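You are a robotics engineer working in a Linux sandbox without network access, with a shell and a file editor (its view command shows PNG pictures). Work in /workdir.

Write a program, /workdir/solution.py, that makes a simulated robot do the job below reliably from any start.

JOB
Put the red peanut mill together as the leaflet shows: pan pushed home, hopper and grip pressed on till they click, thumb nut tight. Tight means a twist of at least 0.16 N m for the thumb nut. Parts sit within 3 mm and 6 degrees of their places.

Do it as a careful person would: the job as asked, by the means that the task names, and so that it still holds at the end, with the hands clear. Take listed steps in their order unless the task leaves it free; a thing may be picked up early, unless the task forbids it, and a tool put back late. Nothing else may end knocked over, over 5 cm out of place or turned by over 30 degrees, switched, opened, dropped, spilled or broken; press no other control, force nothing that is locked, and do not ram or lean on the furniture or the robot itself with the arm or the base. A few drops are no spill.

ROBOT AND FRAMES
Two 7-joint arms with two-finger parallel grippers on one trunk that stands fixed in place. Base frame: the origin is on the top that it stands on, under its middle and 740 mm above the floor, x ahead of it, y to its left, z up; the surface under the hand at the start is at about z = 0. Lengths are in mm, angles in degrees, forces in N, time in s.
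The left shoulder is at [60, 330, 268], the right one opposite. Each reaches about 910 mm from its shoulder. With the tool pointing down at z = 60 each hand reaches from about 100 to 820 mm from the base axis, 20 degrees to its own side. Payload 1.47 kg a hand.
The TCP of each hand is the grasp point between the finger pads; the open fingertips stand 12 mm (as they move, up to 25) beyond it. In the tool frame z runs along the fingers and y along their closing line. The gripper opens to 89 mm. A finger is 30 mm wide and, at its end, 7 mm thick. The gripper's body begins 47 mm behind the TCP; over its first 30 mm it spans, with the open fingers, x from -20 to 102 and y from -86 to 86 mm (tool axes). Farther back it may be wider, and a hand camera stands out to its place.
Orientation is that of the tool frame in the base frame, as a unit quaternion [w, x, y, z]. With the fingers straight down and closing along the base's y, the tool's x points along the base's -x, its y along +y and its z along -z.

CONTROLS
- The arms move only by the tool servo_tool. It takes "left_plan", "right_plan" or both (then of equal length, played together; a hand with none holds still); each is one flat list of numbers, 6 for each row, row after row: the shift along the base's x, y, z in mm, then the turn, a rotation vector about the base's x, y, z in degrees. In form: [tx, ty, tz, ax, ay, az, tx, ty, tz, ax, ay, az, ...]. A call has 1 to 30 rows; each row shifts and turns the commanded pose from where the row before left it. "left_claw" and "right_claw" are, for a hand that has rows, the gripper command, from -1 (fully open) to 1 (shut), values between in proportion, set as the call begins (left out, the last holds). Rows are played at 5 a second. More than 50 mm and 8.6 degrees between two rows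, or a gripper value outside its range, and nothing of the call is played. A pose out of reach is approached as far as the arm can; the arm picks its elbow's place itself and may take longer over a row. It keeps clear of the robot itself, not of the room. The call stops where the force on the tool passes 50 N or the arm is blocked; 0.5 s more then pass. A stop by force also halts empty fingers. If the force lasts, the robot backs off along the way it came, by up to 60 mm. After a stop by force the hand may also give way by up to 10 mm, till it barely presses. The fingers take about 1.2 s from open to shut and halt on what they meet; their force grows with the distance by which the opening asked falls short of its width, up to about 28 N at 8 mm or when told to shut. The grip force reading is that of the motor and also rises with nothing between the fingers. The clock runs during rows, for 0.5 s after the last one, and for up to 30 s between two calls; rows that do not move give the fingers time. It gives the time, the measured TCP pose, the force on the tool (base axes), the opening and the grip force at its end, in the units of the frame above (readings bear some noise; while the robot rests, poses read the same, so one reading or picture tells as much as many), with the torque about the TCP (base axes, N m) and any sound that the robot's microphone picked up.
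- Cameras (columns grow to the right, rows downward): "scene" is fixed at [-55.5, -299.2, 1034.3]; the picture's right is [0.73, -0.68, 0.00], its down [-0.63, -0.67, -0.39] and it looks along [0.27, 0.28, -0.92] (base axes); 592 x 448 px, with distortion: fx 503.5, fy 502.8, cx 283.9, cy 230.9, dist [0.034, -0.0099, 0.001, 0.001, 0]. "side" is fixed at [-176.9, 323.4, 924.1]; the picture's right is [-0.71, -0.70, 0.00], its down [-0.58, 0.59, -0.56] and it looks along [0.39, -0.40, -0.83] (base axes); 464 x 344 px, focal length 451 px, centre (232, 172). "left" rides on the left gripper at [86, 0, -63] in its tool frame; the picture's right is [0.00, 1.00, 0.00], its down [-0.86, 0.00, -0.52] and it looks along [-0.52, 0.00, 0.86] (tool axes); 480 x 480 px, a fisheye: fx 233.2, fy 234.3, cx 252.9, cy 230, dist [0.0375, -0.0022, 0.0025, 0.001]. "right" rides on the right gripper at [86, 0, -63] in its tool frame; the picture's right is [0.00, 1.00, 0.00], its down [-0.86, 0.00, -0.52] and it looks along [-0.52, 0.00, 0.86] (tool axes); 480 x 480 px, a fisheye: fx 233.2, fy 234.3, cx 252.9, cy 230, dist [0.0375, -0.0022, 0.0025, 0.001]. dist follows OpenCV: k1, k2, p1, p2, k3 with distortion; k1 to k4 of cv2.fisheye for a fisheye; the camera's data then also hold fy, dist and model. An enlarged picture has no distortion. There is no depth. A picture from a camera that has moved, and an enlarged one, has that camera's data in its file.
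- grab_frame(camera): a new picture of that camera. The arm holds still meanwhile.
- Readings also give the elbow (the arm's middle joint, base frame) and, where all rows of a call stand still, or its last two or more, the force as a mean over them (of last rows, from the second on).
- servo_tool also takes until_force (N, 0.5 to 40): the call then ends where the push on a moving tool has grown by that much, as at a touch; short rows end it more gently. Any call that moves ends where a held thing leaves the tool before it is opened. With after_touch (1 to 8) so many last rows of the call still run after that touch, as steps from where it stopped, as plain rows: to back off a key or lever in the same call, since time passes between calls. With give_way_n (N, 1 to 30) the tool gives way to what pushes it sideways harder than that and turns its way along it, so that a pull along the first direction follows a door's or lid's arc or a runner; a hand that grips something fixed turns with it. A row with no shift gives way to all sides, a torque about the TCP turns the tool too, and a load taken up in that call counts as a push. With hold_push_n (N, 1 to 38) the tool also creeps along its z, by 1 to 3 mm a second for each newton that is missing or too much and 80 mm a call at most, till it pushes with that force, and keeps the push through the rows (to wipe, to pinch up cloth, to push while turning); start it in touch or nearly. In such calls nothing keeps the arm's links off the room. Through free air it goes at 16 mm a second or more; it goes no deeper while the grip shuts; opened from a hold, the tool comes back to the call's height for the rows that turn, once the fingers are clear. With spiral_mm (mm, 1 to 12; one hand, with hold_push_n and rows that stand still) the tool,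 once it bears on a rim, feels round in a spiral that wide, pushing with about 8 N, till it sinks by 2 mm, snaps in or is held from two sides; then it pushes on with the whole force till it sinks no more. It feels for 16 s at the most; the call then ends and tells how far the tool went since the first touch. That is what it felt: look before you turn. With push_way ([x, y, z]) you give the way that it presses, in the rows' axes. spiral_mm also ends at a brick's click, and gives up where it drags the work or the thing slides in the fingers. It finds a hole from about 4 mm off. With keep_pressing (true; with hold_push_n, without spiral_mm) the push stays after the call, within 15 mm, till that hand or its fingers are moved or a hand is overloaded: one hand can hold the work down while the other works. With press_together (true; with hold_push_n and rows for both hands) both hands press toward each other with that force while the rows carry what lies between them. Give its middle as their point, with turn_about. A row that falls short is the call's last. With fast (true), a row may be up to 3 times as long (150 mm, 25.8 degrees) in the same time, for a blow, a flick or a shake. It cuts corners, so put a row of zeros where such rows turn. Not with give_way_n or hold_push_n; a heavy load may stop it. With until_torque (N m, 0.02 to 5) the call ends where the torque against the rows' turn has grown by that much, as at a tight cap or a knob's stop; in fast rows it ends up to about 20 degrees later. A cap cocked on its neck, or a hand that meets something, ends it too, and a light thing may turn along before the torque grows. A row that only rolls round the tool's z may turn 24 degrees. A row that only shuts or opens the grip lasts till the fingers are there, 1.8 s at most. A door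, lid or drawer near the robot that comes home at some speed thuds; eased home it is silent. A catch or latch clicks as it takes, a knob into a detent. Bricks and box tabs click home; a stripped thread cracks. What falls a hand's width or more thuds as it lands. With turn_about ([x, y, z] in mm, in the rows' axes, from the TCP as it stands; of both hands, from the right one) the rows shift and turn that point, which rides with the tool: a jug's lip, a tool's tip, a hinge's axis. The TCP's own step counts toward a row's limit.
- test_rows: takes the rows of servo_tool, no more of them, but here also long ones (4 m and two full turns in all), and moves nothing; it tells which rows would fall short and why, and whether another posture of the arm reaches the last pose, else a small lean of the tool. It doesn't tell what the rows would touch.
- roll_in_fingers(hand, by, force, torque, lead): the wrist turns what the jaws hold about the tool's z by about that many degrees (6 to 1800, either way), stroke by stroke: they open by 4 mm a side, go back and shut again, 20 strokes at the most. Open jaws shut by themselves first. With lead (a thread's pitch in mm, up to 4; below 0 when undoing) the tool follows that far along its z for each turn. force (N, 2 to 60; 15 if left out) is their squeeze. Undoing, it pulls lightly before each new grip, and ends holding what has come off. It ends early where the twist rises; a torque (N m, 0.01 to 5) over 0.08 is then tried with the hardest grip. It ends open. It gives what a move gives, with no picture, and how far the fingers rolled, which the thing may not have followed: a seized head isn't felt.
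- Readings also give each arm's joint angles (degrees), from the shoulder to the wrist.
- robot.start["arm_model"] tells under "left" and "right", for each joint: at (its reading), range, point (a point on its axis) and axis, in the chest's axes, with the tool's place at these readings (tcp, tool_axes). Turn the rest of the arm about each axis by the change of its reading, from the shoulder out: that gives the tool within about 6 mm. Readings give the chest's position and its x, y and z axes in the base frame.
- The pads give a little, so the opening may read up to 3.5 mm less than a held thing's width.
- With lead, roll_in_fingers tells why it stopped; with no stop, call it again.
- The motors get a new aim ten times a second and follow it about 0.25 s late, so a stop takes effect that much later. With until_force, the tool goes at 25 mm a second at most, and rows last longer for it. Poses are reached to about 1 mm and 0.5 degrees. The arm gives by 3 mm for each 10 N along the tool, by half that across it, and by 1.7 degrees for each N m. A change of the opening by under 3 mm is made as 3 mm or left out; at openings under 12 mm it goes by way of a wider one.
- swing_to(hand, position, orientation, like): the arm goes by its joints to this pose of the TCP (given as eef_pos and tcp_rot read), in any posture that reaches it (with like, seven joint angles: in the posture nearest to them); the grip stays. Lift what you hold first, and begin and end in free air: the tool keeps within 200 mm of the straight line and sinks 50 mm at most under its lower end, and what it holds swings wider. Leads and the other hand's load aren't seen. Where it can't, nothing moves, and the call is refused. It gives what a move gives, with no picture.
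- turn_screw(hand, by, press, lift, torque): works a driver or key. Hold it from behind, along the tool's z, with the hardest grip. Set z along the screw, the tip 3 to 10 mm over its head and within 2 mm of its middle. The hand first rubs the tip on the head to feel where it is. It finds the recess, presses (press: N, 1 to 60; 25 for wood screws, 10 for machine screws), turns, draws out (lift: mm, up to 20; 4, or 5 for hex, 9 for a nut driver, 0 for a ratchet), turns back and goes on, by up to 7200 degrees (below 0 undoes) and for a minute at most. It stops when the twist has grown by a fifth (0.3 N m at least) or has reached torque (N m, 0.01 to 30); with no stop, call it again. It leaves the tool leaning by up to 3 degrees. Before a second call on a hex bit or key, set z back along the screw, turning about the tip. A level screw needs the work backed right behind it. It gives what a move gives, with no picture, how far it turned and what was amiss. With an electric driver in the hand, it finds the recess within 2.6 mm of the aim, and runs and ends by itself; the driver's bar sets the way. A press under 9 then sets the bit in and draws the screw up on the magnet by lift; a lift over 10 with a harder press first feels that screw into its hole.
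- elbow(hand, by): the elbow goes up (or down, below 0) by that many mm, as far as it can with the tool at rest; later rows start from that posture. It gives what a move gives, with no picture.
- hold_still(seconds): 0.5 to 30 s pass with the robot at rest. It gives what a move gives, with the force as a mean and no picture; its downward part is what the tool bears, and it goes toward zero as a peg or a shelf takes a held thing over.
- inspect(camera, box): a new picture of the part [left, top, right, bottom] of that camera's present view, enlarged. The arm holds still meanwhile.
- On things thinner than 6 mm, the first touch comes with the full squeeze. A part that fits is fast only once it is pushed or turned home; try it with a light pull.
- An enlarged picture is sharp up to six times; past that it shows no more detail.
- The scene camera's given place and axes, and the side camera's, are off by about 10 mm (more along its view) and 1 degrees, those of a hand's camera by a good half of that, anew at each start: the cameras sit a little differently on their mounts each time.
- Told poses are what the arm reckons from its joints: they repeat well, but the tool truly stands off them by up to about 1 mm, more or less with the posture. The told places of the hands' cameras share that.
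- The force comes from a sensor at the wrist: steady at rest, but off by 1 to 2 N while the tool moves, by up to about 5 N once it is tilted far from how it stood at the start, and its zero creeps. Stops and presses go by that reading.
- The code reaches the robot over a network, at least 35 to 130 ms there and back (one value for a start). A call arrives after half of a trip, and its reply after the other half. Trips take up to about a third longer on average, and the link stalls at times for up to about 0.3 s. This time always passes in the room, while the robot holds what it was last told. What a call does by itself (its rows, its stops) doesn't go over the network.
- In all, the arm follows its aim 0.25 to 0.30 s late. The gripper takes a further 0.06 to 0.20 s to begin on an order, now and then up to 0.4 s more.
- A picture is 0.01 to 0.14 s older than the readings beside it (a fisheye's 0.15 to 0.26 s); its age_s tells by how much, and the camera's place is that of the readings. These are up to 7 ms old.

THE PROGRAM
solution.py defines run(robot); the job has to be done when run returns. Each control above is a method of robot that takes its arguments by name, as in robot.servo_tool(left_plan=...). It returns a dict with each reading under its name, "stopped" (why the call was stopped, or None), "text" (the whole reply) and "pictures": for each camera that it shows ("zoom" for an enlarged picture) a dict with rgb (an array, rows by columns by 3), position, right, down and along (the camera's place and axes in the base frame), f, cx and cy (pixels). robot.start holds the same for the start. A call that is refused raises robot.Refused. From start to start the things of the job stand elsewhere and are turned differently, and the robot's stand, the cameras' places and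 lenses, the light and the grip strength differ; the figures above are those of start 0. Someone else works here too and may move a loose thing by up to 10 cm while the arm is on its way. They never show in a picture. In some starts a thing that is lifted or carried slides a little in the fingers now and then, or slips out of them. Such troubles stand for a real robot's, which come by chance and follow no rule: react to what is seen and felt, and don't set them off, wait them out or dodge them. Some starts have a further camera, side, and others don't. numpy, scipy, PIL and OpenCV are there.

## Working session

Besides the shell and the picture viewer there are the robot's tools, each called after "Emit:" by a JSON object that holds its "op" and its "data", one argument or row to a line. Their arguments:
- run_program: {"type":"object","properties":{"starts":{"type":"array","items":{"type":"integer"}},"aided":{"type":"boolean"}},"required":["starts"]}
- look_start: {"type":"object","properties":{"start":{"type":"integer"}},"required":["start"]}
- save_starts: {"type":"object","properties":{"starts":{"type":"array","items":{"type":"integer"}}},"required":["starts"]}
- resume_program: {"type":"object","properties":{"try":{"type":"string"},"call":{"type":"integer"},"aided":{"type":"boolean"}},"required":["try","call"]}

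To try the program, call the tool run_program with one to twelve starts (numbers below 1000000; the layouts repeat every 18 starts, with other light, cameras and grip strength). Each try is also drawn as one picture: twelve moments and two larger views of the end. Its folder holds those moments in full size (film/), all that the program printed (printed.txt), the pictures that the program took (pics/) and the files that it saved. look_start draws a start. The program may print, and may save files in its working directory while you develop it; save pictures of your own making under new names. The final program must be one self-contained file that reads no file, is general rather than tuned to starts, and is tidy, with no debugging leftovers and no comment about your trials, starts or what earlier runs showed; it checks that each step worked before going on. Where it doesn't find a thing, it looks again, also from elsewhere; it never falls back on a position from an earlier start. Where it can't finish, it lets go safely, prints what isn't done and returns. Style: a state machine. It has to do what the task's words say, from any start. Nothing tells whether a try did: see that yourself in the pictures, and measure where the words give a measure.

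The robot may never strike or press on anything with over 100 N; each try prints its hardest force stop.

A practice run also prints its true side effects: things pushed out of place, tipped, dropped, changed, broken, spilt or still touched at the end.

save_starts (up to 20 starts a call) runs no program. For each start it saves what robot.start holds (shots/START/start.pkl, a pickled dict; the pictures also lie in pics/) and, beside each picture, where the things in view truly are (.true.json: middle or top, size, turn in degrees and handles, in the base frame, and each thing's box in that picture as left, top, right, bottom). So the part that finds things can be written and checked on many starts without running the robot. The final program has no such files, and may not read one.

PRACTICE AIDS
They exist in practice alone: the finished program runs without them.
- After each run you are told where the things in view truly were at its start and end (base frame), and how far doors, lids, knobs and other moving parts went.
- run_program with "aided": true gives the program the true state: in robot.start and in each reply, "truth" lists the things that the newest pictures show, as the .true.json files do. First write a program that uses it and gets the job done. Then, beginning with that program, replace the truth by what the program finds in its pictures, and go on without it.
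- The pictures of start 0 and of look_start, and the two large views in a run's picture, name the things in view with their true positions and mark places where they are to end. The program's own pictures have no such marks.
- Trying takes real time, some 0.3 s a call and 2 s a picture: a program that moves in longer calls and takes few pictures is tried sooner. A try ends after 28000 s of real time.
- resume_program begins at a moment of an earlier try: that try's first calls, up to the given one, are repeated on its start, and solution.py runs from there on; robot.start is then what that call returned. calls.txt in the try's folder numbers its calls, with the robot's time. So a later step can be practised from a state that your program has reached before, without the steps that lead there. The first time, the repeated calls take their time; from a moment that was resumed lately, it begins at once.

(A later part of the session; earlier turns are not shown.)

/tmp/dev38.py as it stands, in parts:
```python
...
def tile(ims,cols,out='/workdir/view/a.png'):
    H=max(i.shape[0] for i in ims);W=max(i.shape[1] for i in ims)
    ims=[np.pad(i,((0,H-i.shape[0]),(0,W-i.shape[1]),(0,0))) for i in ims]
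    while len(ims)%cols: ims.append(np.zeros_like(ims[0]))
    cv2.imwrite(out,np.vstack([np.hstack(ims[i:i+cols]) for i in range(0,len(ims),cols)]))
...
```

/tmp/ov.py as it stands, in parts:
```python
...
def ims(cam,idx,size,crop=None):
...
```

View /workdir/view/b.png

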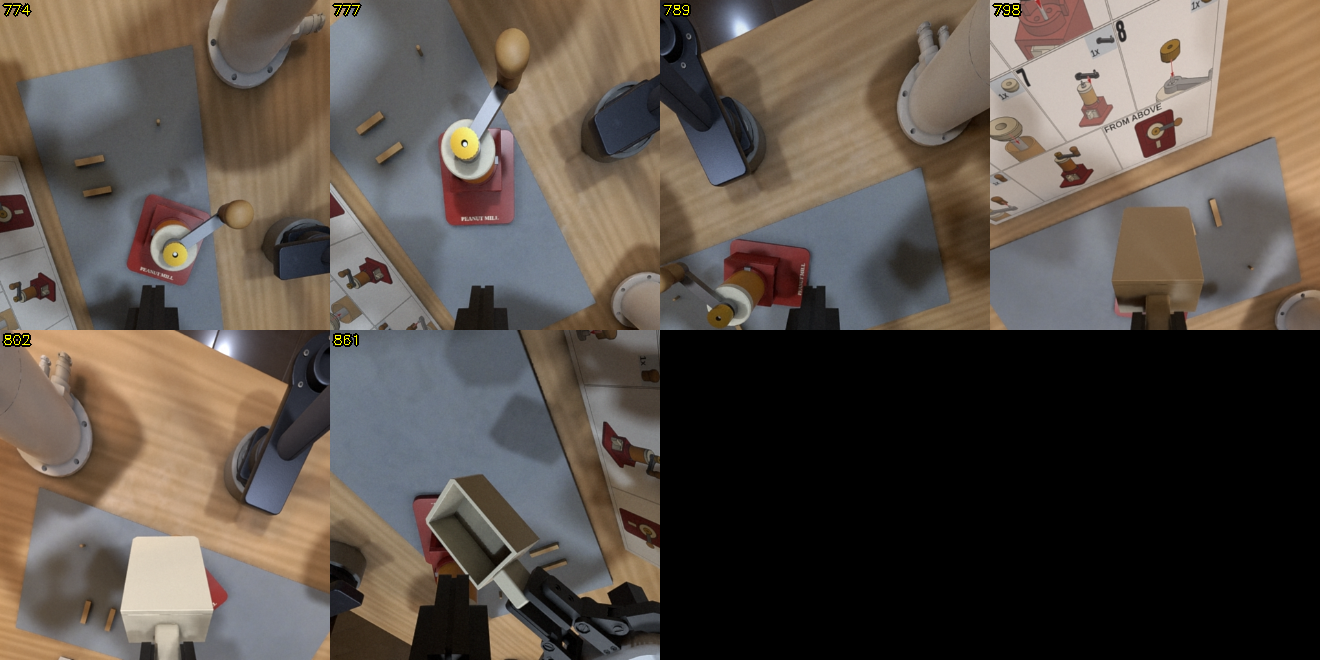

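View /workdir/view/a.png

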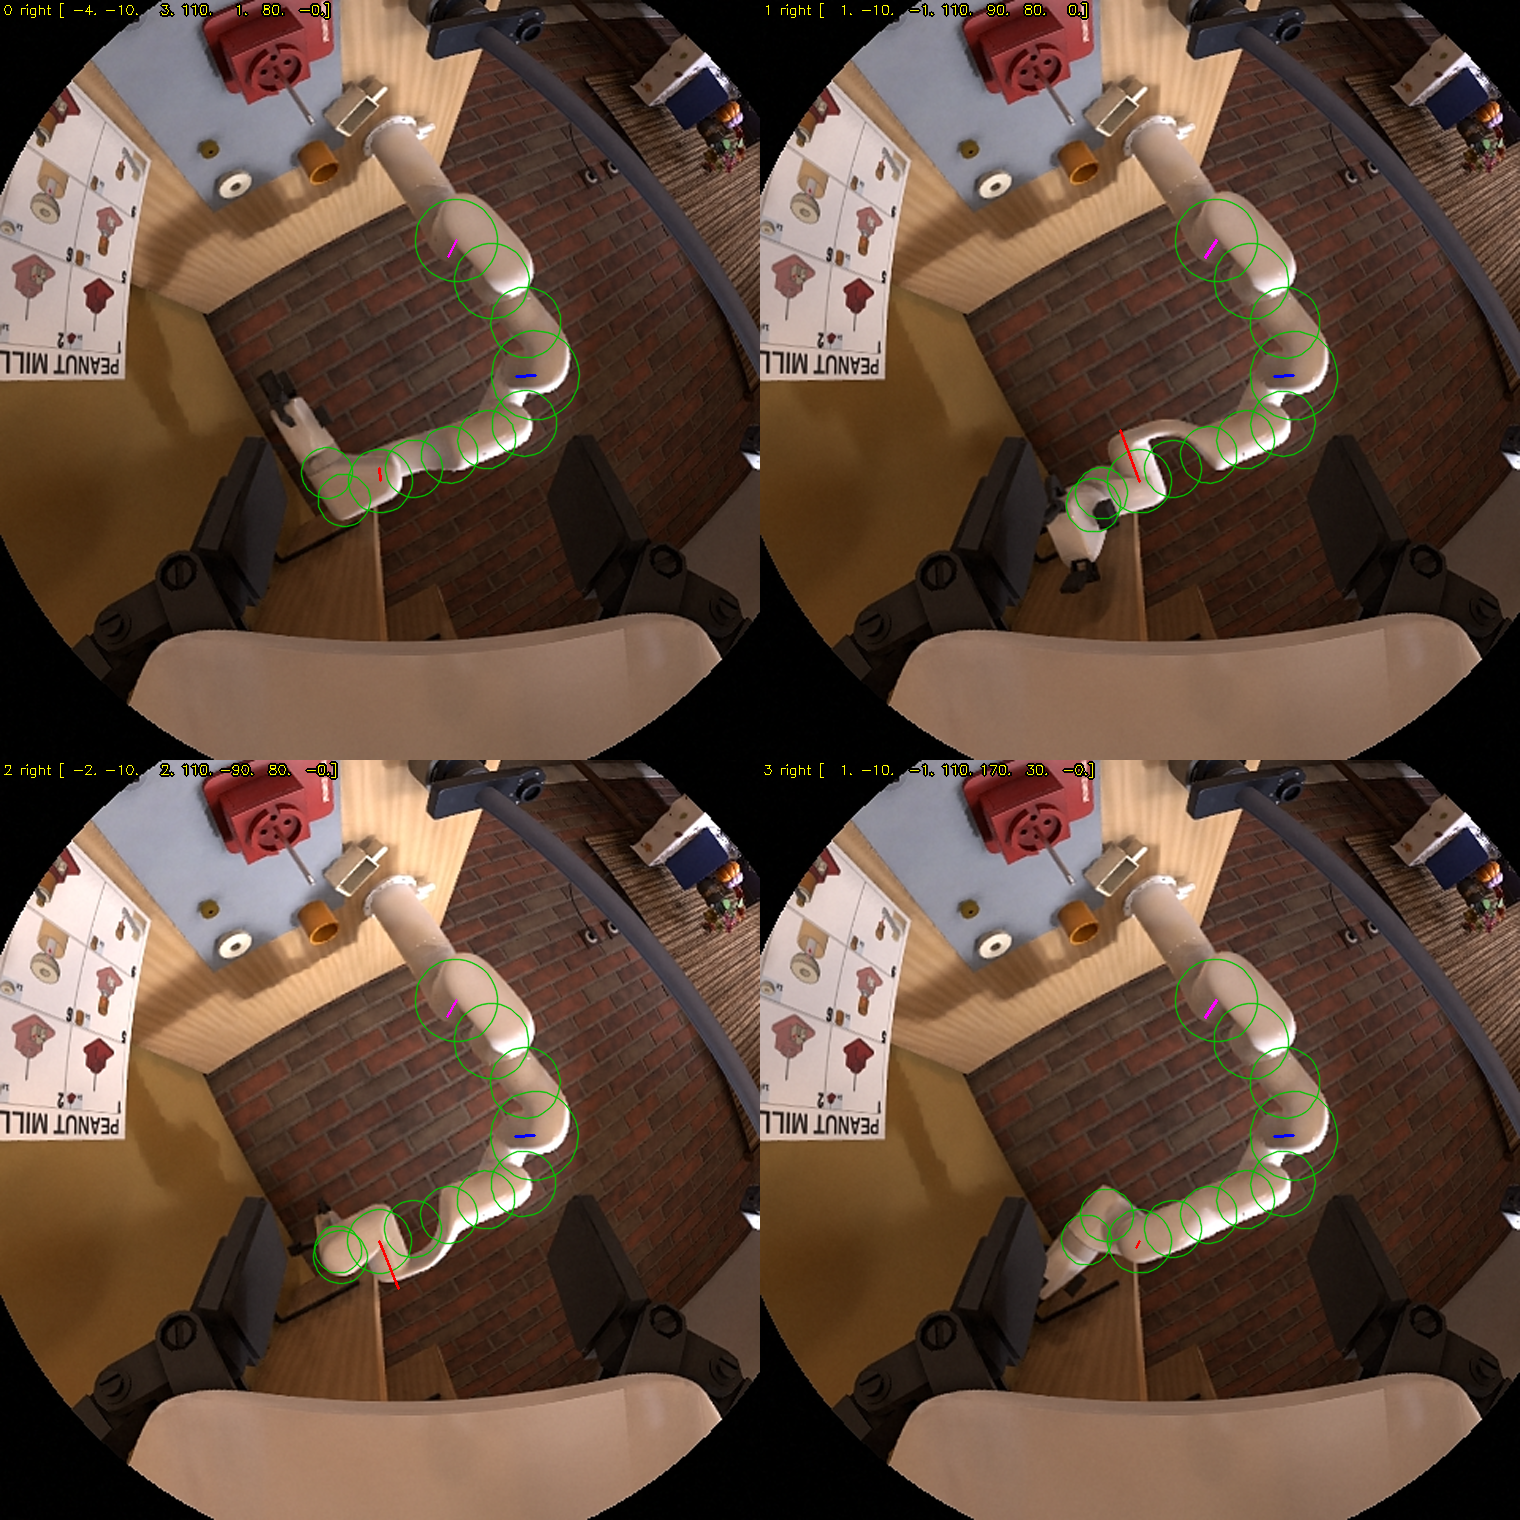

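```bash
cd /workdir && cat > /tmp/ov2.py <<'E'
__name__='x'
exec(open('/tmp/ov.py').read())
r=[i[330:640,200:660] for i in ims('right',[1,2],760)]; r=[cv2.resize(i,None,fx=1.3,fy=1.3) for i in r]
tile(ims('scene',[0,2,6,7],600)+r,2)
E
python3 /tmp/ov2.py
```

```text
(no output)
```

View /workdir/view/a.png

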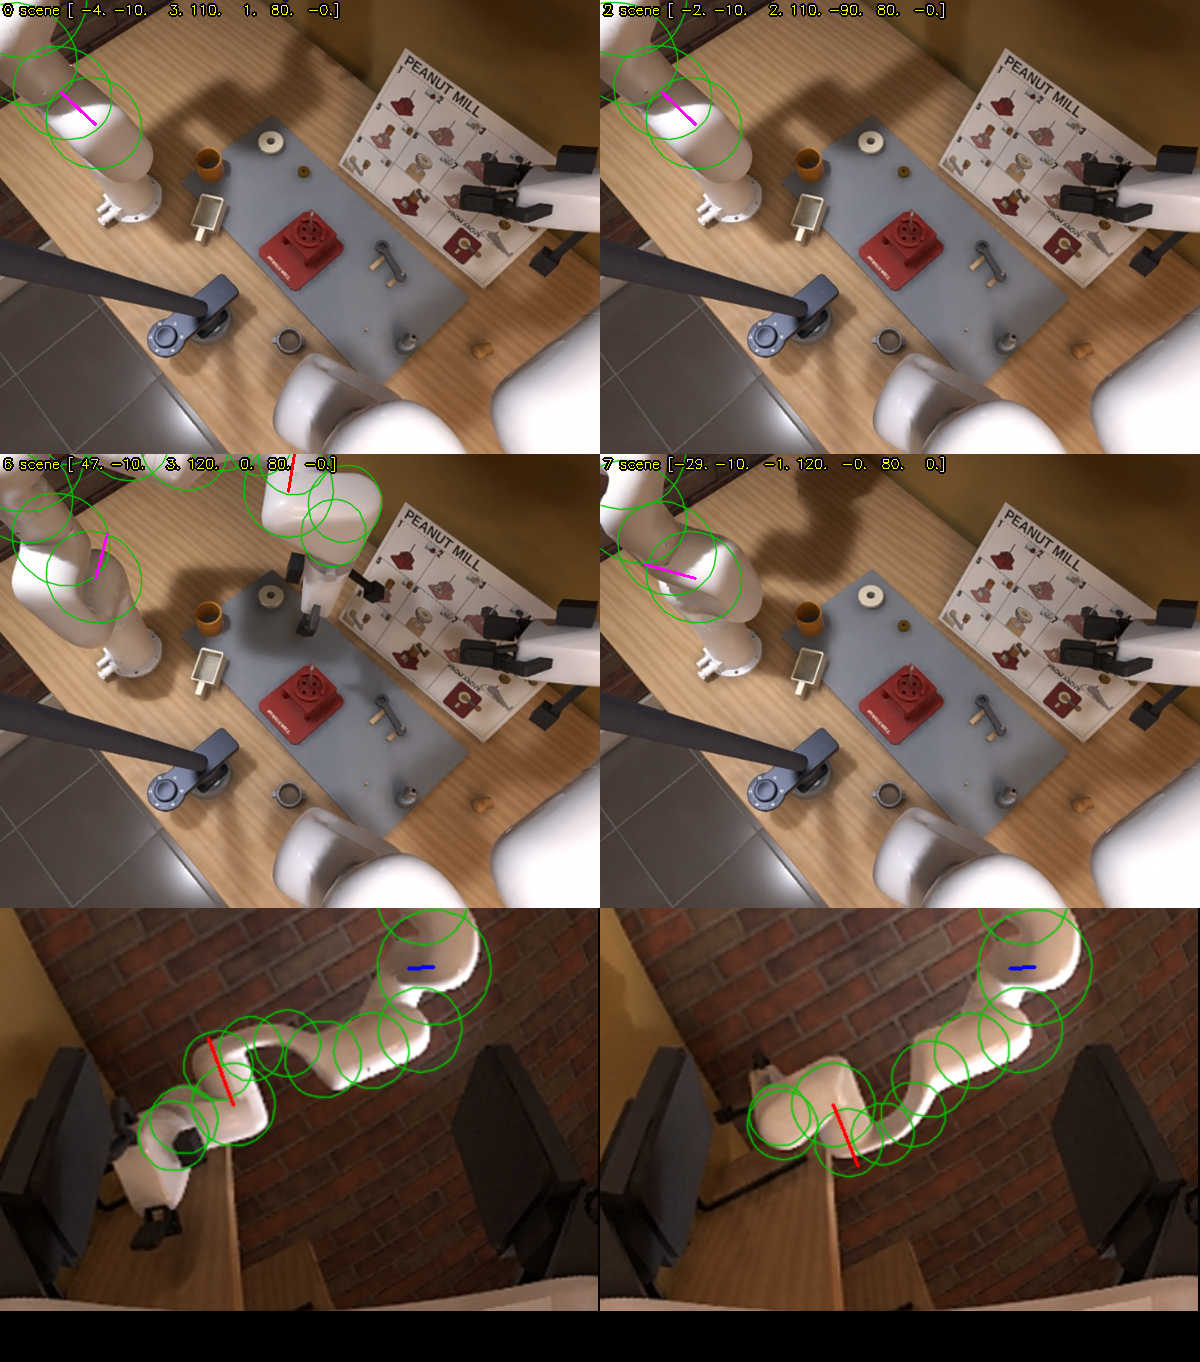

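```bash
cd /workdir && cat src/c_arm.py && cat tools/mk.sh
```

```text
# ---------------------------------------------------------------- arm kinematics

class Arm:
    """Forward and inverse kinematics of one arm, for many postures at once."""

    WRIST = 200.0
    FOREARM = ((290, 0, 62), (210, 0, 54), (140, 15, 54), (100, 55, 46), (50, 66, 44), (0, 60, 48), (0, 0, 58))
    EASY = np.array([45.0, -15.0, -10.0, 120.0, 0.0, 80.0, 0.0])
    STIFFNESS = np.array([0.15, 0.6, 1.0, 0.3, 0.7, 0.3, 0.05])
    LIMITS = np.array([(-120, 170), (-55, 105), (-170, 170), (20, 174), (-175, 175), (-70, 140), (-175, 175)]).T
    SEEDS = np.array([[0, -20, 0, 125, 0, 80, 0], [50, -50, -60, 125, -40, 80, 0], [-50, -50, 60, 125, 40, 80, 0],
                      [0, -10, 0, 150, 100, 60, 0], [0, -10, 0, 150, -100, 60, 0],
                      [0, -10, 0, 155, 150, -30, 0], [0, -10, 0, 155, -150, -30, 0]], float)

    def __init__(self, model, chest):
        self.at = np.array(model["at"])
        self.low, self.high = np.clip(np.array(model["range"]).T, *self.LIMITS)
        self.points = apply(chest, model["point"])
        self.axes = unit(model["axis"]) @ chest[:3, :3].T
        u, _, v = np.linalg.svd(np.array(model["tool_axes"]).T)
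        self.tool = chest @ pose(model["tcp"], u @ v)
        self.cross = np.array([np.cross(a, np.eye(3)).T for a in self.axes])

    def chain(self, q):
        """The tool's poses, and the points and axes of the joints."""
        q = np.radians(np.atleast_2d(q) - self.at)
        R, t = np.tile(np.eye(3), (len(q), 1, 1)), np.zeros((len(q), 3))
        points, axes = [], []
        for i, K in enumerate(self.cross):
            points.append(R @ self.points[i] + t)
            axes.append(R @ self.axes[i])
            s, c = np.sin(q[:, i])[:, None, None], np.cos(q[:, i])[:, None, None]
            R = R @ (np.eye(3) + s * K + (1 - c) * (K @ K))
            t = points[-1] - R @ self.points[i]
        T = np.tile(np.eye(4), (len(q), 1, 1))
        T[:, :3, :3], T[:, :3, 3] = R, t
        return T @ self.tool, np.stack(points, 1), np.stack(axes, 1)

    def margin(self, q):
        return np.minimum(q - self.low, self.high - q).min(-1)

    def solve(self, goals, q, steps=25, relax=0.0):
        """Postures for the goals, starting from q; relax draws them toward an easy one."""
        q = np.array(np.broadcast_to(q, (max(len(goals), len(np.atleast_2d(q))), 7)), float)
        for step in range(steps + 1):
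            T, points, axes = self.chain(q)
            swing = rotvec(goals[:, :3, :3] @ T[:, :3, :3].transpose(0, 2, 1))
            error = np.c_[(goals[:, :3, 3] - T[:, :3, 3]) / 4, swing]
            size = np.linalg.norm(error, axis=1)
            if step == steps or (not relax and size.max() < 0.05):
                return q, size < 0.3
            arms = np.cross(axes, T[:, None, :3, 3] - points) * np.radians(1) / 4
            J = np.concatenate([arms, axes], 2).transpose(0, 2, 1)
            pull = np.zeros_like(q)
            if relax and step < steps - 4:
                pull = self.STIFFNESS * (self.EASY - q) * 0.25
                pull += np.maximum(0, self.low + 22 - q) - np.maximum(0, q - self.high + 22)
                pull = np.clip(pull * relax, -12, 12)
            error = error * np.minimum(1, 35 / (size + 1e-9))[:, None] - np.einsum("nij,nj->ni", J, pull)
            x = np.linalg.solve(J @ J.transpose(0, 2, 1) + 0.003 * np.eye(6), error[..., None])[..., 0]
            q = np.clip(q + pull + np.einsum("nij,ni->nj", J, x), self.low + 1, self.high - 1)

    def postures(self, goals):
        """Several postures for each goal: the goals' indices and the joint angles."""
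        index = np.repeat(np.arange(len(goals)), len(self.SEEDS))
        q = np.tile(self.SEEDS, (len(goals), 1))
        wrist = goals[index, :3, 3] - self.WRIST * goals[index, :3, 2] - self.points[0]
        q[:, 0] += np.degrees(np.arctan2(wrist[:, 1], wrist[:, 0])) * self.axes[0, 2]
        T, _, axes = self.chain(q)
        across, wanted = T[:, :3, 0], goals[index, :3, 0]
        roll = np.arctan2(np.sum(np.cross(across, wanted) * axes[:, 6], 1), np.sum(across * wanted, 1))
        q[:, 6] = np.clip(np.degrees(roll), -150, 150)
        q, reached = self.solve(goals[index], q, 28, 1.0)
        return index[reached], q[reached]

    def balls(self, q):
        """The tool's poses, and spheres round the links from the shoulder to the flange.

        Before the wrist the forearm bows out along the sixth joint's axis.
        """
        T, p, axes = self.chain(q)
        forearm, last = unit(axes[:, 4] * np.sum(axes[:, 4] * (p[:, 4] - p[:, 3]), 1)[:, None]), T[:, :3, 2]
        spheres = [(p[:, 1] + share * (p[:, 2] - p[:, 1]), radius) for share, radius in ((0, 80), (0.35, 72), (0.7, 68))]
        spheres += [(p[:, 3], 85)]
        spheres += [(p[:, 4] - back * forearm + out * axes[:, 5], radius) for back, out, radius in self.FOREARM]
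        spheres += [(p[:, 6] - back * last, radius) for back, radius in ((95, 48), (35, 46))]
        return T, np.stack([np.c_[centres, np.full(len(T), radius)] for centres, radius in spheres], 1)

    def freedom(self, q):
        """How readily the tool moves in its worst direction: zero in a singular posture."""
        T, points, axes = self.chain(q)
        arms = np.cross(axes, (T[:, :3, 3] - self.WRIST * T[:, :3, 2])[:, None] - points) / 300
        return np.linalg.svd(np.concatenate([arms, axes], 2), compute_uv=False)[:, -1]

    def strain(self, q):
        """How far a posture is from an easy one and how near to the joints' ends."""
        near = np.maximum(0, 25 - np.minimum(q - self.low, self.high - q))
        return (self.STIFFNESS * (q - self.EASY) ** 2).sum(-1) / 4000 + (near ** 2).sum(-1) / 150

#!/bin/bash
# usage: mk.sh [try call] ; STOP=part
cd /workdir; cat src/*.py tools/harness.py > solution.py
[ -n "$1" ] && sed -i "s/^RESUME=None.*/RESUME=('$1',$2)/" solution.py
[ -n "$STOP" ] && sed -i "s/^STOP_AFTER=None/STOP_AFTER='$STOP'/" solution.py
[ -n "$DROPS" ] && sed -i "s/^DROPS={}/DROPS=$DROPS/" solution.py
[ -n "$FAULTS" ] && sed -i "s/^FAULTS=set()/FAULTS=$FAULTS/" solution.py
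python3 -c "import ast;ast.parse(open('solution.py').read())" && echo built
```

```bash
cd /workdir && cat -n src/e_space.py && sed -n 70,100p src/h_scout.py && grep -n "balls" src/*.py tools/dev.py
```

```text
     1	
     2	
     3	# ---------------------------------------------------------------- keeping clear
     4	
     5	def fill(x0, x1, y0, y1, z0, z1, radius, margin):
     6	    """Rows of a centre and a radius: spheres that fill a box, and a margin round it."""
     7	    rows = [np.linspace(a + 0.8 * radius, b - 0.8 * radius, 1 + int(np.ceil((b - a - 1.6 * radius) / 1.4 / radius)))
     8	            if b - a > 2 * radius else [(a + b) / 2] for a, b in ((x0, x1), (y0, y1), (z0, z1))]
     9	    return np.array([(*centre, radius + margin) for centre in itertools.product(*rows)])
    10	
    11	
    12	PAD_BALLS = np.vstack([fill(-15, 15, 0, 7, -9, 0, 3.5, 0.3), fill(-15, 15, 0, 12.5, -38, -7, 6.25, 0.5)])
    13	SHELL_BALLS = np.vstack([fill(-24, 28, -52, 52, -72, -47, 9, 2), fill(-32, 34, -54, 54, -160, -68, 22, 3),
    14	                         fill(73, 110, -13, 13, -102, -63, 10, 4), fill(35, 75, -12, 12, -130, -95, 14, 3),
    15	                         fill(-57, -30, -25, 25, -125, -80, 13.5, 3), fill(-38, 38, -52, 52, -185, -145, 25, 3)])
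    16	HULL_BALLS = np.array([(0, 25, -5, 38), (0, -25, -5, 38), (0, 50, -60, 42), (0, -50, -60, 42), (0, 0, -115, 66),
    17	                       (88, 0, -84, 34), (-42, 0, -102, 36), (0, 0, -165, 54)], float)
    18	
    19	
    20	def pad_balls(opening):
    21	    pad = PAD_BALLS + (0, opening / 2, fingertip(opening), 0)
    22	    return np.vstack([pad, pad * (1, -1, 1, 1)])
    23	
    24	
    25	def shell_balls(opening):
    26	    """The gripper behind its pads."""
    27	    knuckle = [np.interp(opening, (0, 44, 89), values) for values in ((0, 0, 0), (39, 58, 74), (-42, -52, -68))]
    28	    links = np.c_[np.linspace((0, opening / 2 + 15, fingertip(opening) - 40), knuckle, 4), np.full(4, 15.0)]
    29	    return np.vstack([links, links * (1, -1, 1, 1), SHELL_BALLS])
    30	
    31	
    32	def gripper_balls(opening):
    33	    return np.vstack([pad_balls(opening), shell_balls(opening)])
    34	
    35	
    36	@functools.cache
    37	def body_balls(body):
    38	    balls = fill(*np.ravel([body.low, body.high], "F"), 5.5, 1)
    39	    return balls[body.distance(balls[:, :3]) < 2]
    40	
    41	
    42	def carried(poses, balls):
    43	    """The spheres at each of the poses."""
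    44	    poses = np.reshape(poses, (-1, 4, 4))
    45	    centres = balls[:, :3] @ poses[:, :3, :3].transpose(0, 2, 1) + poses[:, None, :3, 3]
    46	    return np.concatenate([centres, np.broadcast_to(balls[:, 3:], (len(poses), len(balls), 1))], 2)
    47	
    48	
    49	def room_among(things, balls, most=25.0):
    50	    """For each set of spheres, how far it is from the things (body, pose), up to a limit."""
    51	    centres, radii = balls[..., :3].reshape(-1, 3), balls[..., 3].ravel()
    52	    room = np.full(len(radii), float(most))
    53	    for group in (np.flatnonzero(radii <= 18), np.flatnonzero(radii > 18)):
    54	        if len(group):
    55	            points, size = centres[group], radii[group]
    56	            limit = size.max() + most
    57	            low, high = points.min(0) - limit, points.max(0) + limit
    58	            for body, at in things:
    59	                middle, half = apply(at, body.centre), np.abs(at[:3, :3]) @ (body.high - body.centre)
    60	                if np.all((middle + half > low) & (middle - half < high)):
    61	                    room[group] = np.minimum(room[group], body.distance(apply(inv(at), points), limit) - size)
    62	    return room.reshape(balls.shape[:2]).min(1)
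    63	
    64	
    65	def room_between(balls, others):
    66	    """For each set of spheres, how far it is from the other spheres."""
    67	    others = others if others.ndim == 3 else others[None]
    68	    apart = np.linalg.norm(balls[:, :, None, :3] - others[:, None, :, :3], axis=3)
    69	    return (apart - balls[:, :, None, 3] - others[:, None, :, 3]).min((1, 2))
    70	
    71	
    72	def whole_arm(arm, q):
    73	    tools, links = arm.balls(q)
    74	    return np.concatenate([links, carried(tools, HULL_BALLS)], 1)
    75	
    76	
    77	def arm_room(arm, q, things):
    78	    """How far the links are from the things, and the wrist and hand from the upper arm and the other shoulder."""
    79	    balls = whole_arm(arm, q)
    80	    return np.min([room_among(things, balls[:, 3:11]), room_between(balls[:, 8:], balls[:, :3]) + 12,
    81	                   room_between(balls[:, 8:], balls[:, :1] * (1, -1, 1, 1)) - 10], 0)
    82	
    83	
    84	def reach(arm, ways, things):
    85	    """For each way (poses that the tool goes through) the least strain, and the posture to begin it in."""
    86	    costs, firsts = np.full(len(ways), np.inf), np.zeros((len(ways), 7))
    87	    wrists = ways[:, :, :3, 3] - arm.WRIST * ways[:, :, :3, 2]
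    88	    near = np.flatnonzero(np.linalg.norm(wrists - arm.points[0], axis=2).max(1) < 720)
    89	    if not len(near):
    90	        return costs, firsts
    91	    index, first = arm.postures(ways[near, 0])
    92	    index, q, cost = near[index], first, np.zeros(len(first))
    93	    for station in range(ways.shape[1]):
    94	        if not len(q):
    95	            return costs, firsts
    96	        q, reached = arm.solve(ways[index, station], q, 8)
    97	        room, freedom = arm_room(arm, q, things), arm.freedom(q) if ways.shape[1] > 1 else 1
    98	        cost = np.maximum(cost, arm.strain(q) + np.maximum(0, 20 - room) / 15 + np.maximum(0, 0.3 - freedom) * 20)
    99	        good = reached & (arm.margin(q) > 4) & (room > 3) & (freedom > 0.14)
   100	        index, first, q, cost = index[good], first[good], q[good], cost[good]
   101	    order = np.argsort(-cost)
   102	    costs[index[order]], firsts[index[order]] = cost[order], first[order]
   103	    return costs, firsts
   104	
   105	
   106	class Router:
   107	    """Finds swings that take an arm from one posture to another, clear of the hazards and the other arm."""
   108	
   109	    SCATTER = (40, 25, 30, 25, 45, 40, 45)
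   110	
   111	    def __init__(self, arm, hazards, balls, other):
   112	        self.arm, (*self.things, self.layer), self.balls, self.other = arm, hazards, balls, other
   113	        self.random = np.random.default_rng()
   114	
   115	    def rooms(self, q):
   116	        """For each posture the room from what is known to be there, and from the layer where parts might lie."""
   117	        whole, hand = whole_arm(self.arm, q), carried(self.arm.chain(q)[0], self.balls)
   118	        known = room_among(self.things, hand), arm_room(self.arm, q, self.things) + 8, room_between(whole, self.other)
   119	        layer = room_among([self.layer], hand), room_among([self.layer], whole[:, 3:11]) + 8
   120	        return np.c_[np.min(known, 0), np.min(layer, 0)]
   121	
   122	    def room(self, q):
   123	        return self.rooms(q).min(1)
   124	
   125	    def clear(self, a, b):
   126	        """Whether the swing keeps its distance; near its ends it needs no more than they have."""
   127	        for spacing in (12.0, 1.5):
   128	            q = np.linspace(a, b, 3 + int(np.abs(b - a).max() / spacing))
   129	            rooms, tcp = self.rooms(q), self.arm.chain(q)[0][:, None, :3, 3]
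   130	            needed = [rooms[end] - 2 + 0.12 * np.linalg.norm(tcp - tcp[end], axis=2) for end in (0, -1)]
   131	            if np.any(rooms < np.minimum(np.minimum(*needed), 16)):
   132	                return False
   133	        return True
   134	
   135	    def raised(self, q, heights):
   136	        tool = self.arm.chain(q)[0][0]
   137	        higher, reached = self.arm.solve(np.array([shift(z=h) @ tool for h in heights]), q, 16, 0.3)
   138	        return [each for each in higher[reached & (self.room(higher) > 12)] if self.clear(q, each)]
   139	
   140	    def pieces(self, a, b):
   141	        """The swing cut into pieces that neither sag nor stray far from a straight line."""
   142	        tcp = self.arm.chain(np.linspace(a, b, 13))[0][:, :3, 3]
   143	        stray = np.linalg.norm(np.cross(tcp - tcp[0], unit(tcp[-1] - tcp[0])), axis=1).max()
   144	        if stray < 120 and tcp[:, 2].min() > min(tcp[0, 2], tcp[-1, 2]) - 25 and np.abs(b - a).max() < 170:
   145	            return [b]
   146	        return self.pieces(a, (a + b) / 2) + self.pieces((a + b) / 2, b)
   147	
   148	    def explore(self, starts, goals):
   149	        """A chain of postures from one of the starts to one of the goals, by trees that grow from both ends."""
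   150	        trees = [[q] for q in starts], [[q] for q in goals]
   151	        for attempt in range(900):
   152	            growing, facing = trees[attempt % 2], trees[1 - attempt % 2]
   153	            target = self.random.normal(starts[0] + self.random.random() * (goals[0] - starts[0]), self.SCATTER)
   154	            branch = min(growing, key=lambda branch: np.linalg.norm(branch[-1] - target))
   155	            steps = np.linspace(1, 0.2, 5)[:, None] * np.clip(target - branch[-1], -60, 60) + branch[-1]
   156	            steps = steps[(self.room(steps) > 18) & (self.arm.margin(steps) > 3) &
   157	                          (self.arm.chain(steps)[0][:, 2, 3] < 600)]
   158	            if len(steps) and self.clear(branch[-1], steps[0]):
   159	                growing.append(branch + [steps[0]])
   160	                partner = min(facing, key=lambda branch: np.linalg.norm(branch[-1] - steps[0]))
   161	                if self.clear(steps[0], partner[-1]):
   162	                    return (growing[-1] + partner[::-1])[::1 - 2 * (attempt % 2)]
   163	        return []
   164	
   165	    def shortened(self, chain):
   166	        """The chain without the postures that can be passed by."""
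   167	        last = next(i for i in range(len(chain) - 1, 0, -1) if i == 1 or self.clear(chain[0], chain[i]))
   168	        return chain[:1] + (self.shortened(chain[last:]) if last < len(chain) - 1 else chain[-1:])
   169	
   170	    def chains(self, start, goal):
   171	        """Lists of postures from the start to the goal, the plainest first."""
   172	        yield [start, goal]
   173	        ups, downs = (self.raised(q, (50, 110, 190, 280)) for q in (start, goal))
   174	        pairs = itertools.product([[]] + [[q] for q in ups], [[]] + [[q] for q in downs])
   175	        lifts = sorted((a + b for a, b in pairs), key=lambda way: sum(self.arm.chain(q)[0][0, 2, 3] for q in way))
   176	        yield from ([start, *lift, goal] for lift in lifts[1:])
   177	        found = (self.explore([start, *ups], [goal, *downs]) for _ in range(3))
   178	        found = [self.shortened([start, *chain, goal]) for chain in itertools.takewhile(len, found)]
   179	        yield from sorted(found, key=lambda chain: np.linalg.norm(np.diff(chain, axis=0), axis=1).sum())
   180	
   181	    def route(self, start, goal, refused):
   182	        """The postures to swing to in turn, none of them near a refused one; it is empty if there is no way."""
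   183	        for chain in self.chains(start, goal):
   184	            if all(self.clear(*leg) for leg in itertools.pairwise(chain)):
   185	                stops = [q for leg in itertools.pairwise(chain) for q in self.pieces(*leg)]
   186	                if all(np.abs(stop - each).max() > 15 for stop in stops[:-1] for each in refused):
   187	                    return stops
   188	        return []
   189	
   190	    def paced(self, chain):
   191	        """The chain in steps so short that the hand gathers little speed."""
   192	        steps = [chain[:1]]
   193	        for a, b in itertools.pairwise(chain):
   194	            tcp = self.arm.chain(np.linspace(a, b, 13))[0][:, :3, 3]
   195	            count = max(np.linalg.norm(np.diff(tcp, axis=0), axis=1).sum() / 35, np.abs(b - a).max() / 20)
   196	            steps.append(np.linspace(a, b, 2 + int(count))[1:])
   197	        return np.vstack(steps)
   198	
   199	    def lowered(self, chain):
   200	        """The chain with the tool, between its ends, as low as there is room for."""
   201	        levels, index = [chain], np.arange(len(chain))
   202	        depths, sinking = np.zeros(len(chain), int), (index > 0) & (index < index[-1])
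   203	        while sinking.any():
   204	            q, reached = self.arm.solve(shift(z=-12) @ self.arm.chain(levels[-1])[0], levels[-1], 6)
   205	            sinking &= reached & (self.room(q) > 20) & (self.arm.margin(q) > 4)
   206	            depths += sinking
   207	            levels.append(q)
   208	        while True:
   209	            depths = (depths + 4 * np.abs(index - index[:, None])).min(1)
   210	            low = np.array(levels)[depths, index]
   211	            tight = [leg for leg in np.c_[index[:-1], index[1:]] if depths[leg].any() and not self.clear(*low[leg])]
   212	            if not tight:
   213	                return low
   214	            depths[tight] = np.maximum(0, depths[tight] - 1)
   215	
   216	    def gentle(self, start, stops):
   217	        """The stops for a loaded hand: it goes slowly and low, so that a part that slips out doesn't get far."""
   218	        return list(self.paced(self.lowered(self.paced([start, *stops]))))[1:]

    def retire(self, hand):
        """Takes an arm out to its own side."""
        return self.aim(hand, np.array([330, 400 * side(hand), 0.0]), [380, 440], (0, 12))

    def make_room(self, hand):
        """Takes the other arm aside, if need be after this one has got out of its way."""
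        return self.retire(other(hand)) or (self.retire(hand) and self.retire(other(hand)))

    def lookout(self, point):
        """The hand that is to look at a point; the other arm goes aside if it is near."""
        hand = HANDS[int(point[1] < 0)]
        hand = other(hand) if self.load[hand] else hand
        if np.linalg.norm((self.arm_balls(other(hand))[7:, :2] - point[:2]), axis=1).min() < 280:
            self.make_room(hand)
        return hand

    def overview(self, hand, x, y):
        """A view of a patch of the table with the tool's pose, if the hand can get there."""
        point = np.array([x, y, 0.0])
        if not self.aim(hand, point, [400], (-8, 0, 8, 16), lambda eyes: np.hypot(*(eyes - point)[:, :2].T) / 150):
            return []
        return [(hand, self.rig.tool(hand), self.rig.look(hand, point, 220))]

    def sweep(self, patches=PATCHES):
        """Overviews of the bench."""
        for hand in HANDS + HANDS[:1]:
            if abs(self.rig.tool(hand)[1, 3]) < 300:
                self.retire(hand)
        shots = []
        for hand in HANDS:
src/c_arm.py:77:    def balls(self, q):
src/e_space.py:20:def pad_balls(opening):
src/e_space.py:25:def shell_balls(opening):
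src/e_space.py:32:def gripper_balls(opening):
src/e_space.py:33:    return np.vstack([pad_balls(opening), shell_balls(opening)])
src/e_space.py:37:def body_balls(body):
src/e_space.py:38:    balls = fill(*np.ravel([body.low, body.high], "F"), 5.5, 1)
src/e_space.py:39:    return balls[body.distance(balls[:, :3]) < 2]
src/e_space.py:42:def carried(poses, balls):
src/e_space.py:45:    centres = balls[:, :3] @ poses[:, :3, :3].transpose(0, 2, 1) + poses[:, None, :3, 3]
src/e_space.py:46:    return np.concatenate([centres, np.broadcast_to(balls[:, 3:], (len(poses), len(balls), 1))], 2)
src/e_space.py:49:def room_among(things, balls, most=25.0):
src/e_space.py:51:    centres, radii = balls[..., :3].reshape(-1, 3), balls[..., 3].ravel()
src/e_space.py:62:    return room.reshape(balls.shape[:2]).min(1)
src/e_space.py:65:def room_between(balls, others):
src/e_space.py:68:    apart = np.linalg.norm(balls[:, :, None, :3] - others[:, None, :, :3], axis=3)
src/e_space.py:69:    return (apart - balls[:, :, None, 3] - others[:, None, :, 3]).min((1, 2))
src/e_space.py:73:    tools, links = arm.balls(q)
src/e_space.py:79:    balls = whole_arm(arm, q)
src/e_space.py:80:    return np.min([room_among(things, balls[:, 3:11]), room_between(balls[:, 8:], balls[:, :3]) + 12,
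src/e_space.py:81:                   room_between(balls[:, 8:], balls[:, :1] * (1, -1, 1, 1)) - 10], 0)
src/e_space.py:111:    def __init__(self, arm, hazards, balls, other):
src/e_space.py:112:        self.arm, (*self.things, self.layer), self.balls, self.other = arm, hazards, balls, other
src/e_space.py:117:        whole, hand = whole_arm(self.arm, q), carried(self.arm.chain(q)[0], self.balls)
src/g1_world.py:83:                room_among([(PAN_LANE, self.mill)], carried(at, body_balls(BODIES[name])))[0] < 0]
src/g2_locate.py:69:    core = body_balls(body) * (1, 1, 1, 0)
src/h_scout.py:17:    def balls(self, hand):
src/h_scout.py:18:        balls = gripper_balls(self.rig.opening(hand))
src/h_scout.py:21:            balls = np.vstack([balls, carried(inv(grasp), body_balls(BODIES[name]))[0]])
src/h_scout.py:22:        return balls
src/h_scout.py:24:    def arm_balls(self, hand):
src/h_scout.py:36:        router = Router(self.rig.arms[hand], self.world.hazards(bool(load)), self.balls(hand),
src/h_scout.py:37:                        self.arm_balls(other(hand)))
src/h_scout.py:56:        tools = tools[room_among(things, carried(tools, self.balls(hand))) > 20]
src/h_scout.py:60:        others = self.arm_balls(other(hand))
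src/h_scout.py:83:        if np.linalg.norm((self.arm_balls(other(hand))[7:, :2] - point[:2]), axis=1).min() < 280:
src/i_plan.py:99:def tightness(costs, things, poses, balls, least, enough):
src/i_plan.py:105:            batches = np.array_split(at[alive], 1 + len(alive) * len(balls) // 60000)
src/i_plan.py:106:            room = np.concatenate([room_among(things, carried(batch, balls), enough) for batch in batches])
src/i_plan.py:113:    costs = tightness(costs, things, stations(ways), pad_balls(opening), 1.0, 3.5)
src/i_plan.py:114:    return tightness(costs, things, stations(ways), shell_balls(opening), 2, 12)
src/i_plan.py:118:    costs = tightness(costs, things, [ways[:, -1]], pad_balls(width), 0.8, 2.5)
src/i_plan.py:134:    balls, points = np.vstack([gripper_balls(width + GAPE), pad_balls(width)]), BODIES[name].creases[::3, :3]
src/i_plan.py:143:        gripper = tools[:, 2, 3] + (tools[:, 2, :3] @ balls[:, :3].T - balls[:, 3]).min(1)
src/i_plan.py:153:        overlap = -room_among([thing], carried(tools, pad_balls(opening)))
src/i_plan.py:213:        costs = tightness(costs + slant_cost(ways[:, -1]), own, [ways[:, -1]], pad_balls(width), -1.3, -1)
src/i_plan.py:215:        return tightness(costs, own, stations(ways), gripper_balls(width + GAPE), 2, 4)
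src/i_plan.py:225:            costs += tightness(np.zeros(1), rest, stations(path[None]), body_balls(BODIES[name]), 2, 6)
src/i_plan.py:310:        costs = tightness(np.array(costs), solids, [paths[:, -1]], body_balls(body), 3, 15)
src/i_plan.py:335:        costs = tightness(costs, [part], stations(ways[:, :2]), gripper_balls(0), 2, 4)
src/i_plan.py:336:        costs = tightness(costs, [(FOOT, pose(foot)) for foot in FEET], stations(ways), pad_balls(0), 12, 18)
src/i_plan.py:349:            costs = tightness(costs, [(BODIES[name], UPRIGHT)], [tools], shell_balls(push.opening), 2, 6)
src/j_work.py:35:            free = room_between(self.swept(option)[None], self.arm_balls(other(hand)))[0] > 40
src/j_work.py:123:        room = room_among(self.world.hazards(True), carried(poses, self.balls(hand)))
tools/dev.py:47:def worst(things,poses,balls):
tools/dev.py:48:    poses=list(poses); r=[(min(room_among([t],carried(p,balls))[0] for p in poses),TN.get(id(t[0]),'?')) for t in things]; r.sort(); return f'{r[0][1]} {r[0][0]:.1f}'
tools/dev.py:53:    return f"pads {worst(things,stations(o.way[None]),pad_balls(opening))}; shell {worst(things,stations(o.way[None]),shell_balls(opening))}; strain {arm.strain(q).max():.1f} links {r[1]} {r[0]:.0f} self {room_between(b[:,8:],b[:,:3]).min()+10:.0f} q {q[-1].round().astype(int).tolist()}"
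```

```bash
cd /workdir && diff src_052/c_arm.py src/c_arm.py; cat /tmp/ov2.py; cat /tmp/cmp.py; sed -n 40,60p tools/dev.py; ls runs/056_start0 runs/056_start0/pics
```

```text
7a8
>     FOREARM = ((290, 0, 62), (210, 0, 54), (140, 15, 54), (100, 55, 46), (50, 66, 44), (0, 60, 48), (0, 0, 58))
77c78,81
<         """The tool's poses, and spheres round the links from the shoulder to the flange."""
---
>         """The tool's poses, and spheres round the links from the shoulder to the flange.
> 
>         Before the wrist the forearm bows out along the sixth joint's axis.
>         """
80,83c84,88
<         centres = ([p[:, 1] + t * (p[:, 2] - p[:, 1]) for t in (0, 0.35, 0.7)] + [p[:, 3]] +
<                    [p[:, 4] - s * forearm for s in (290, 210, 135, 65, 0)] + [p[:, 6] - s * last for s in (95, 35)])
<         radii = np.broadcast_to(np.array([80, 72, 68, 85, 62, 54, 52, 52, 58, 48, 46])[:, None], (len(T), 11, 1))
<         return T, np.concatenate([np.stack(centres, 1), radii], 2)
---
>         spheres = [(p[:, 1] + share * (p[:, 2] - p[:, 1]), radius) for share, radius in ((0, 80), (0.35, 72), (0.7, 68))]
>         spheres += [(p[:, 3], 85)]
>         spheres += [(p[:, 4] - back * forearm + out * axes[:, 5], radius) for back, out, radius in self.FOREARM]
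>         spheres += [(p[:, 6] - back * last, radius) for back, radius in ((95, 48), (35, 46))]
>         return T, np.stack([np.c_[centres, np.full(len(T), radius)] for centres, radius in spheres], 1)
__name__='x'
exec(open('/tmp/ov.py').read())
r=[i[330:640,200:660] for i in ims('right',[1,2],760)]; r=[cv2.resize(i,None,fx=1.3,fy=1.3) for i in r]
tile(ims('scene',[0,2,6,7],600)+r,2)
exec(open('/workdir/tools/dev.py').read())
src=open('/workdir/src/i_plan.py').read()
a=src.index('@functools.cache\ndef grasp_table'); b=src.index('def raised(')
old=src[a:b]; new=old.replace("max(0, 5 - inside.max()) / 2","max(0, 5 - inside.max()) ** 2"); assert old!=new
res={}
for tag,code in (('old',old),('new',new)):
    exec(code)
    for s in range(18):
        w,arms=world_of(s); P=Planner(arms,w)
        for n in ORDER:
            if n in ('auger','grip','nut') and n in w.loose and (n=='grip' or angle(w.loose[n][:3,2],EZ)>20):
                o=P.picks(n,w.loose[n],P.seating(n))
                if not o or o[0].cost>7: o=cheapest(o+P.detours(n,w.loose[n],3))
                res.setdefault((s,n),[]).append((round(o[0].cost,1),o[0].hand,describe(o[0].detail.pose),o[0].posture.round().astype(int).tolist()) if o else None)
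            w.loose.pop(n,None); w.seats[n]=SEATS[n]
for k,(a,b) in res.items():
    if a!=b: print(k,a,'\n     ->',b)
print(len(res))
        T=T.copy(); T[:3,3]+=np.array(tr[n]['centre'])-apply(T,b.centre); w.loose[n]=T
    st=pickle.load(open(f'/workdir/shots/{s}/start.pkl','rb')); chest = pose(st["chest position"], np.array(st["chest axes"]).T)
    return w,{h:Arm(st['arm_model'][h],chest) for h in HANDS}
def describe(G):
    z=G[:3,2]; y=G[:3,1]; yaw=heading(np.cross(y,EZ)); f=turn(EZ,yaw)[:3,0]
    return f"yaw {yaw:4.0f} lean {np.degrees(np.arctan2(z@f,-z[2])):4.0f} at {np.round(G[:3,3])}"
TN={id(b):n for n,b in BODIES.items()}; TN.update({id(TABLE):'table',id(STAND):'stand',id(FOOT):'foot',id(BACK_WALL):'wall',id(CLUTTER):'clutter'})
def worst(things,poses,balls):
    poses=list(poses); r=[(min(room_among([t],carried(p,balls))[0] for p in poses),TN.get(id(t[0]),'?')) for t in things]; r.sort(); return f'{r[0][1]} {r[0][0]:.1f}'
def explain(arms,o,things,opening):
    arm=arms[o.hand]; q=[o.posture]
    for T in o.way[1:]: q.append(arm.solve(T[None],q[-1],12)[0][0])
    q=np.array(q); b=whole_arm(arm,q); r=sorted((room_among([t],b[:,3:11]).min(),TN.get(id(t[0]),'?')) for t in things)[0]
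    return f"pads {worst(things,stations(o.way[None]),pad_balls(opening))}; shell {worst(things,stations(o.way[None]),shell_balls(opening))}; strain {arm.strain(q).max():.1f} links {r[1]} {r[0]:.0f} self {room_between(b[:,8:],b[:,:3]).min()+10:.0f} q {q[-1].round().astype(int).tolist()}"
class _R:
    Refused=Exception
def job_at(run,call=None):
    f=sorted(glob.glob(f'/workdir/runs/{run}/ck_*.pkl')); f=f[-1] if call is None else f'/workdir/runs/{run}/ck_{call:04d}.pkl'
    c=pickle.load(open(f,'rb')); r=_R(); r.start=c['start']; job=Job(r)
    job.world.mill_in_doubt=False; job.rig.now=c['now']; job.rig.mounts,job.rig.aims=c['rig']; job.world.__dict__.update(c['world']); job.__dict__.update(c['job'])
    job.load={h:Grasp(*g) if g else None for h,g in job.load.items()}
runs/056_start0:
arm.pkl
calls.txt
film
film.png
pics
printed.txt
solution.py

runs/056_start0/pics:
000_left.json
000_left.png
000_right.json
000_right.png
000_scene.json
000_scene.png
000_side.json
000_side.png
010_right.json
010_right.png
011_scene.json
011_scene.png
012_side.json
012_side.png
016_right.json
016_right.png
017_scene.json
017_scene.png
018_side.json
018_side.png
024_right.json
024_right.png
025_scene.json
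025_scene.png
026_side.json
026_side.png
032_right.json
032_right.png
033_scene.json
033_scene.png
034_side.json
034_side.png
039_right.json
039_right.png
040_scene.json
040_scene.png
041_side.json
041_side.png
046_right.json
046_right.png
047_scene.json
047_scene.png
048_side.json
048_side.png
055_right.json
055_right.png
056_scene.json
056_scene.png
057_side.json
057_side.png
060_right.json
060_right.png
061_scene.json
061_scene.png
062_side.json
062_side.png
```

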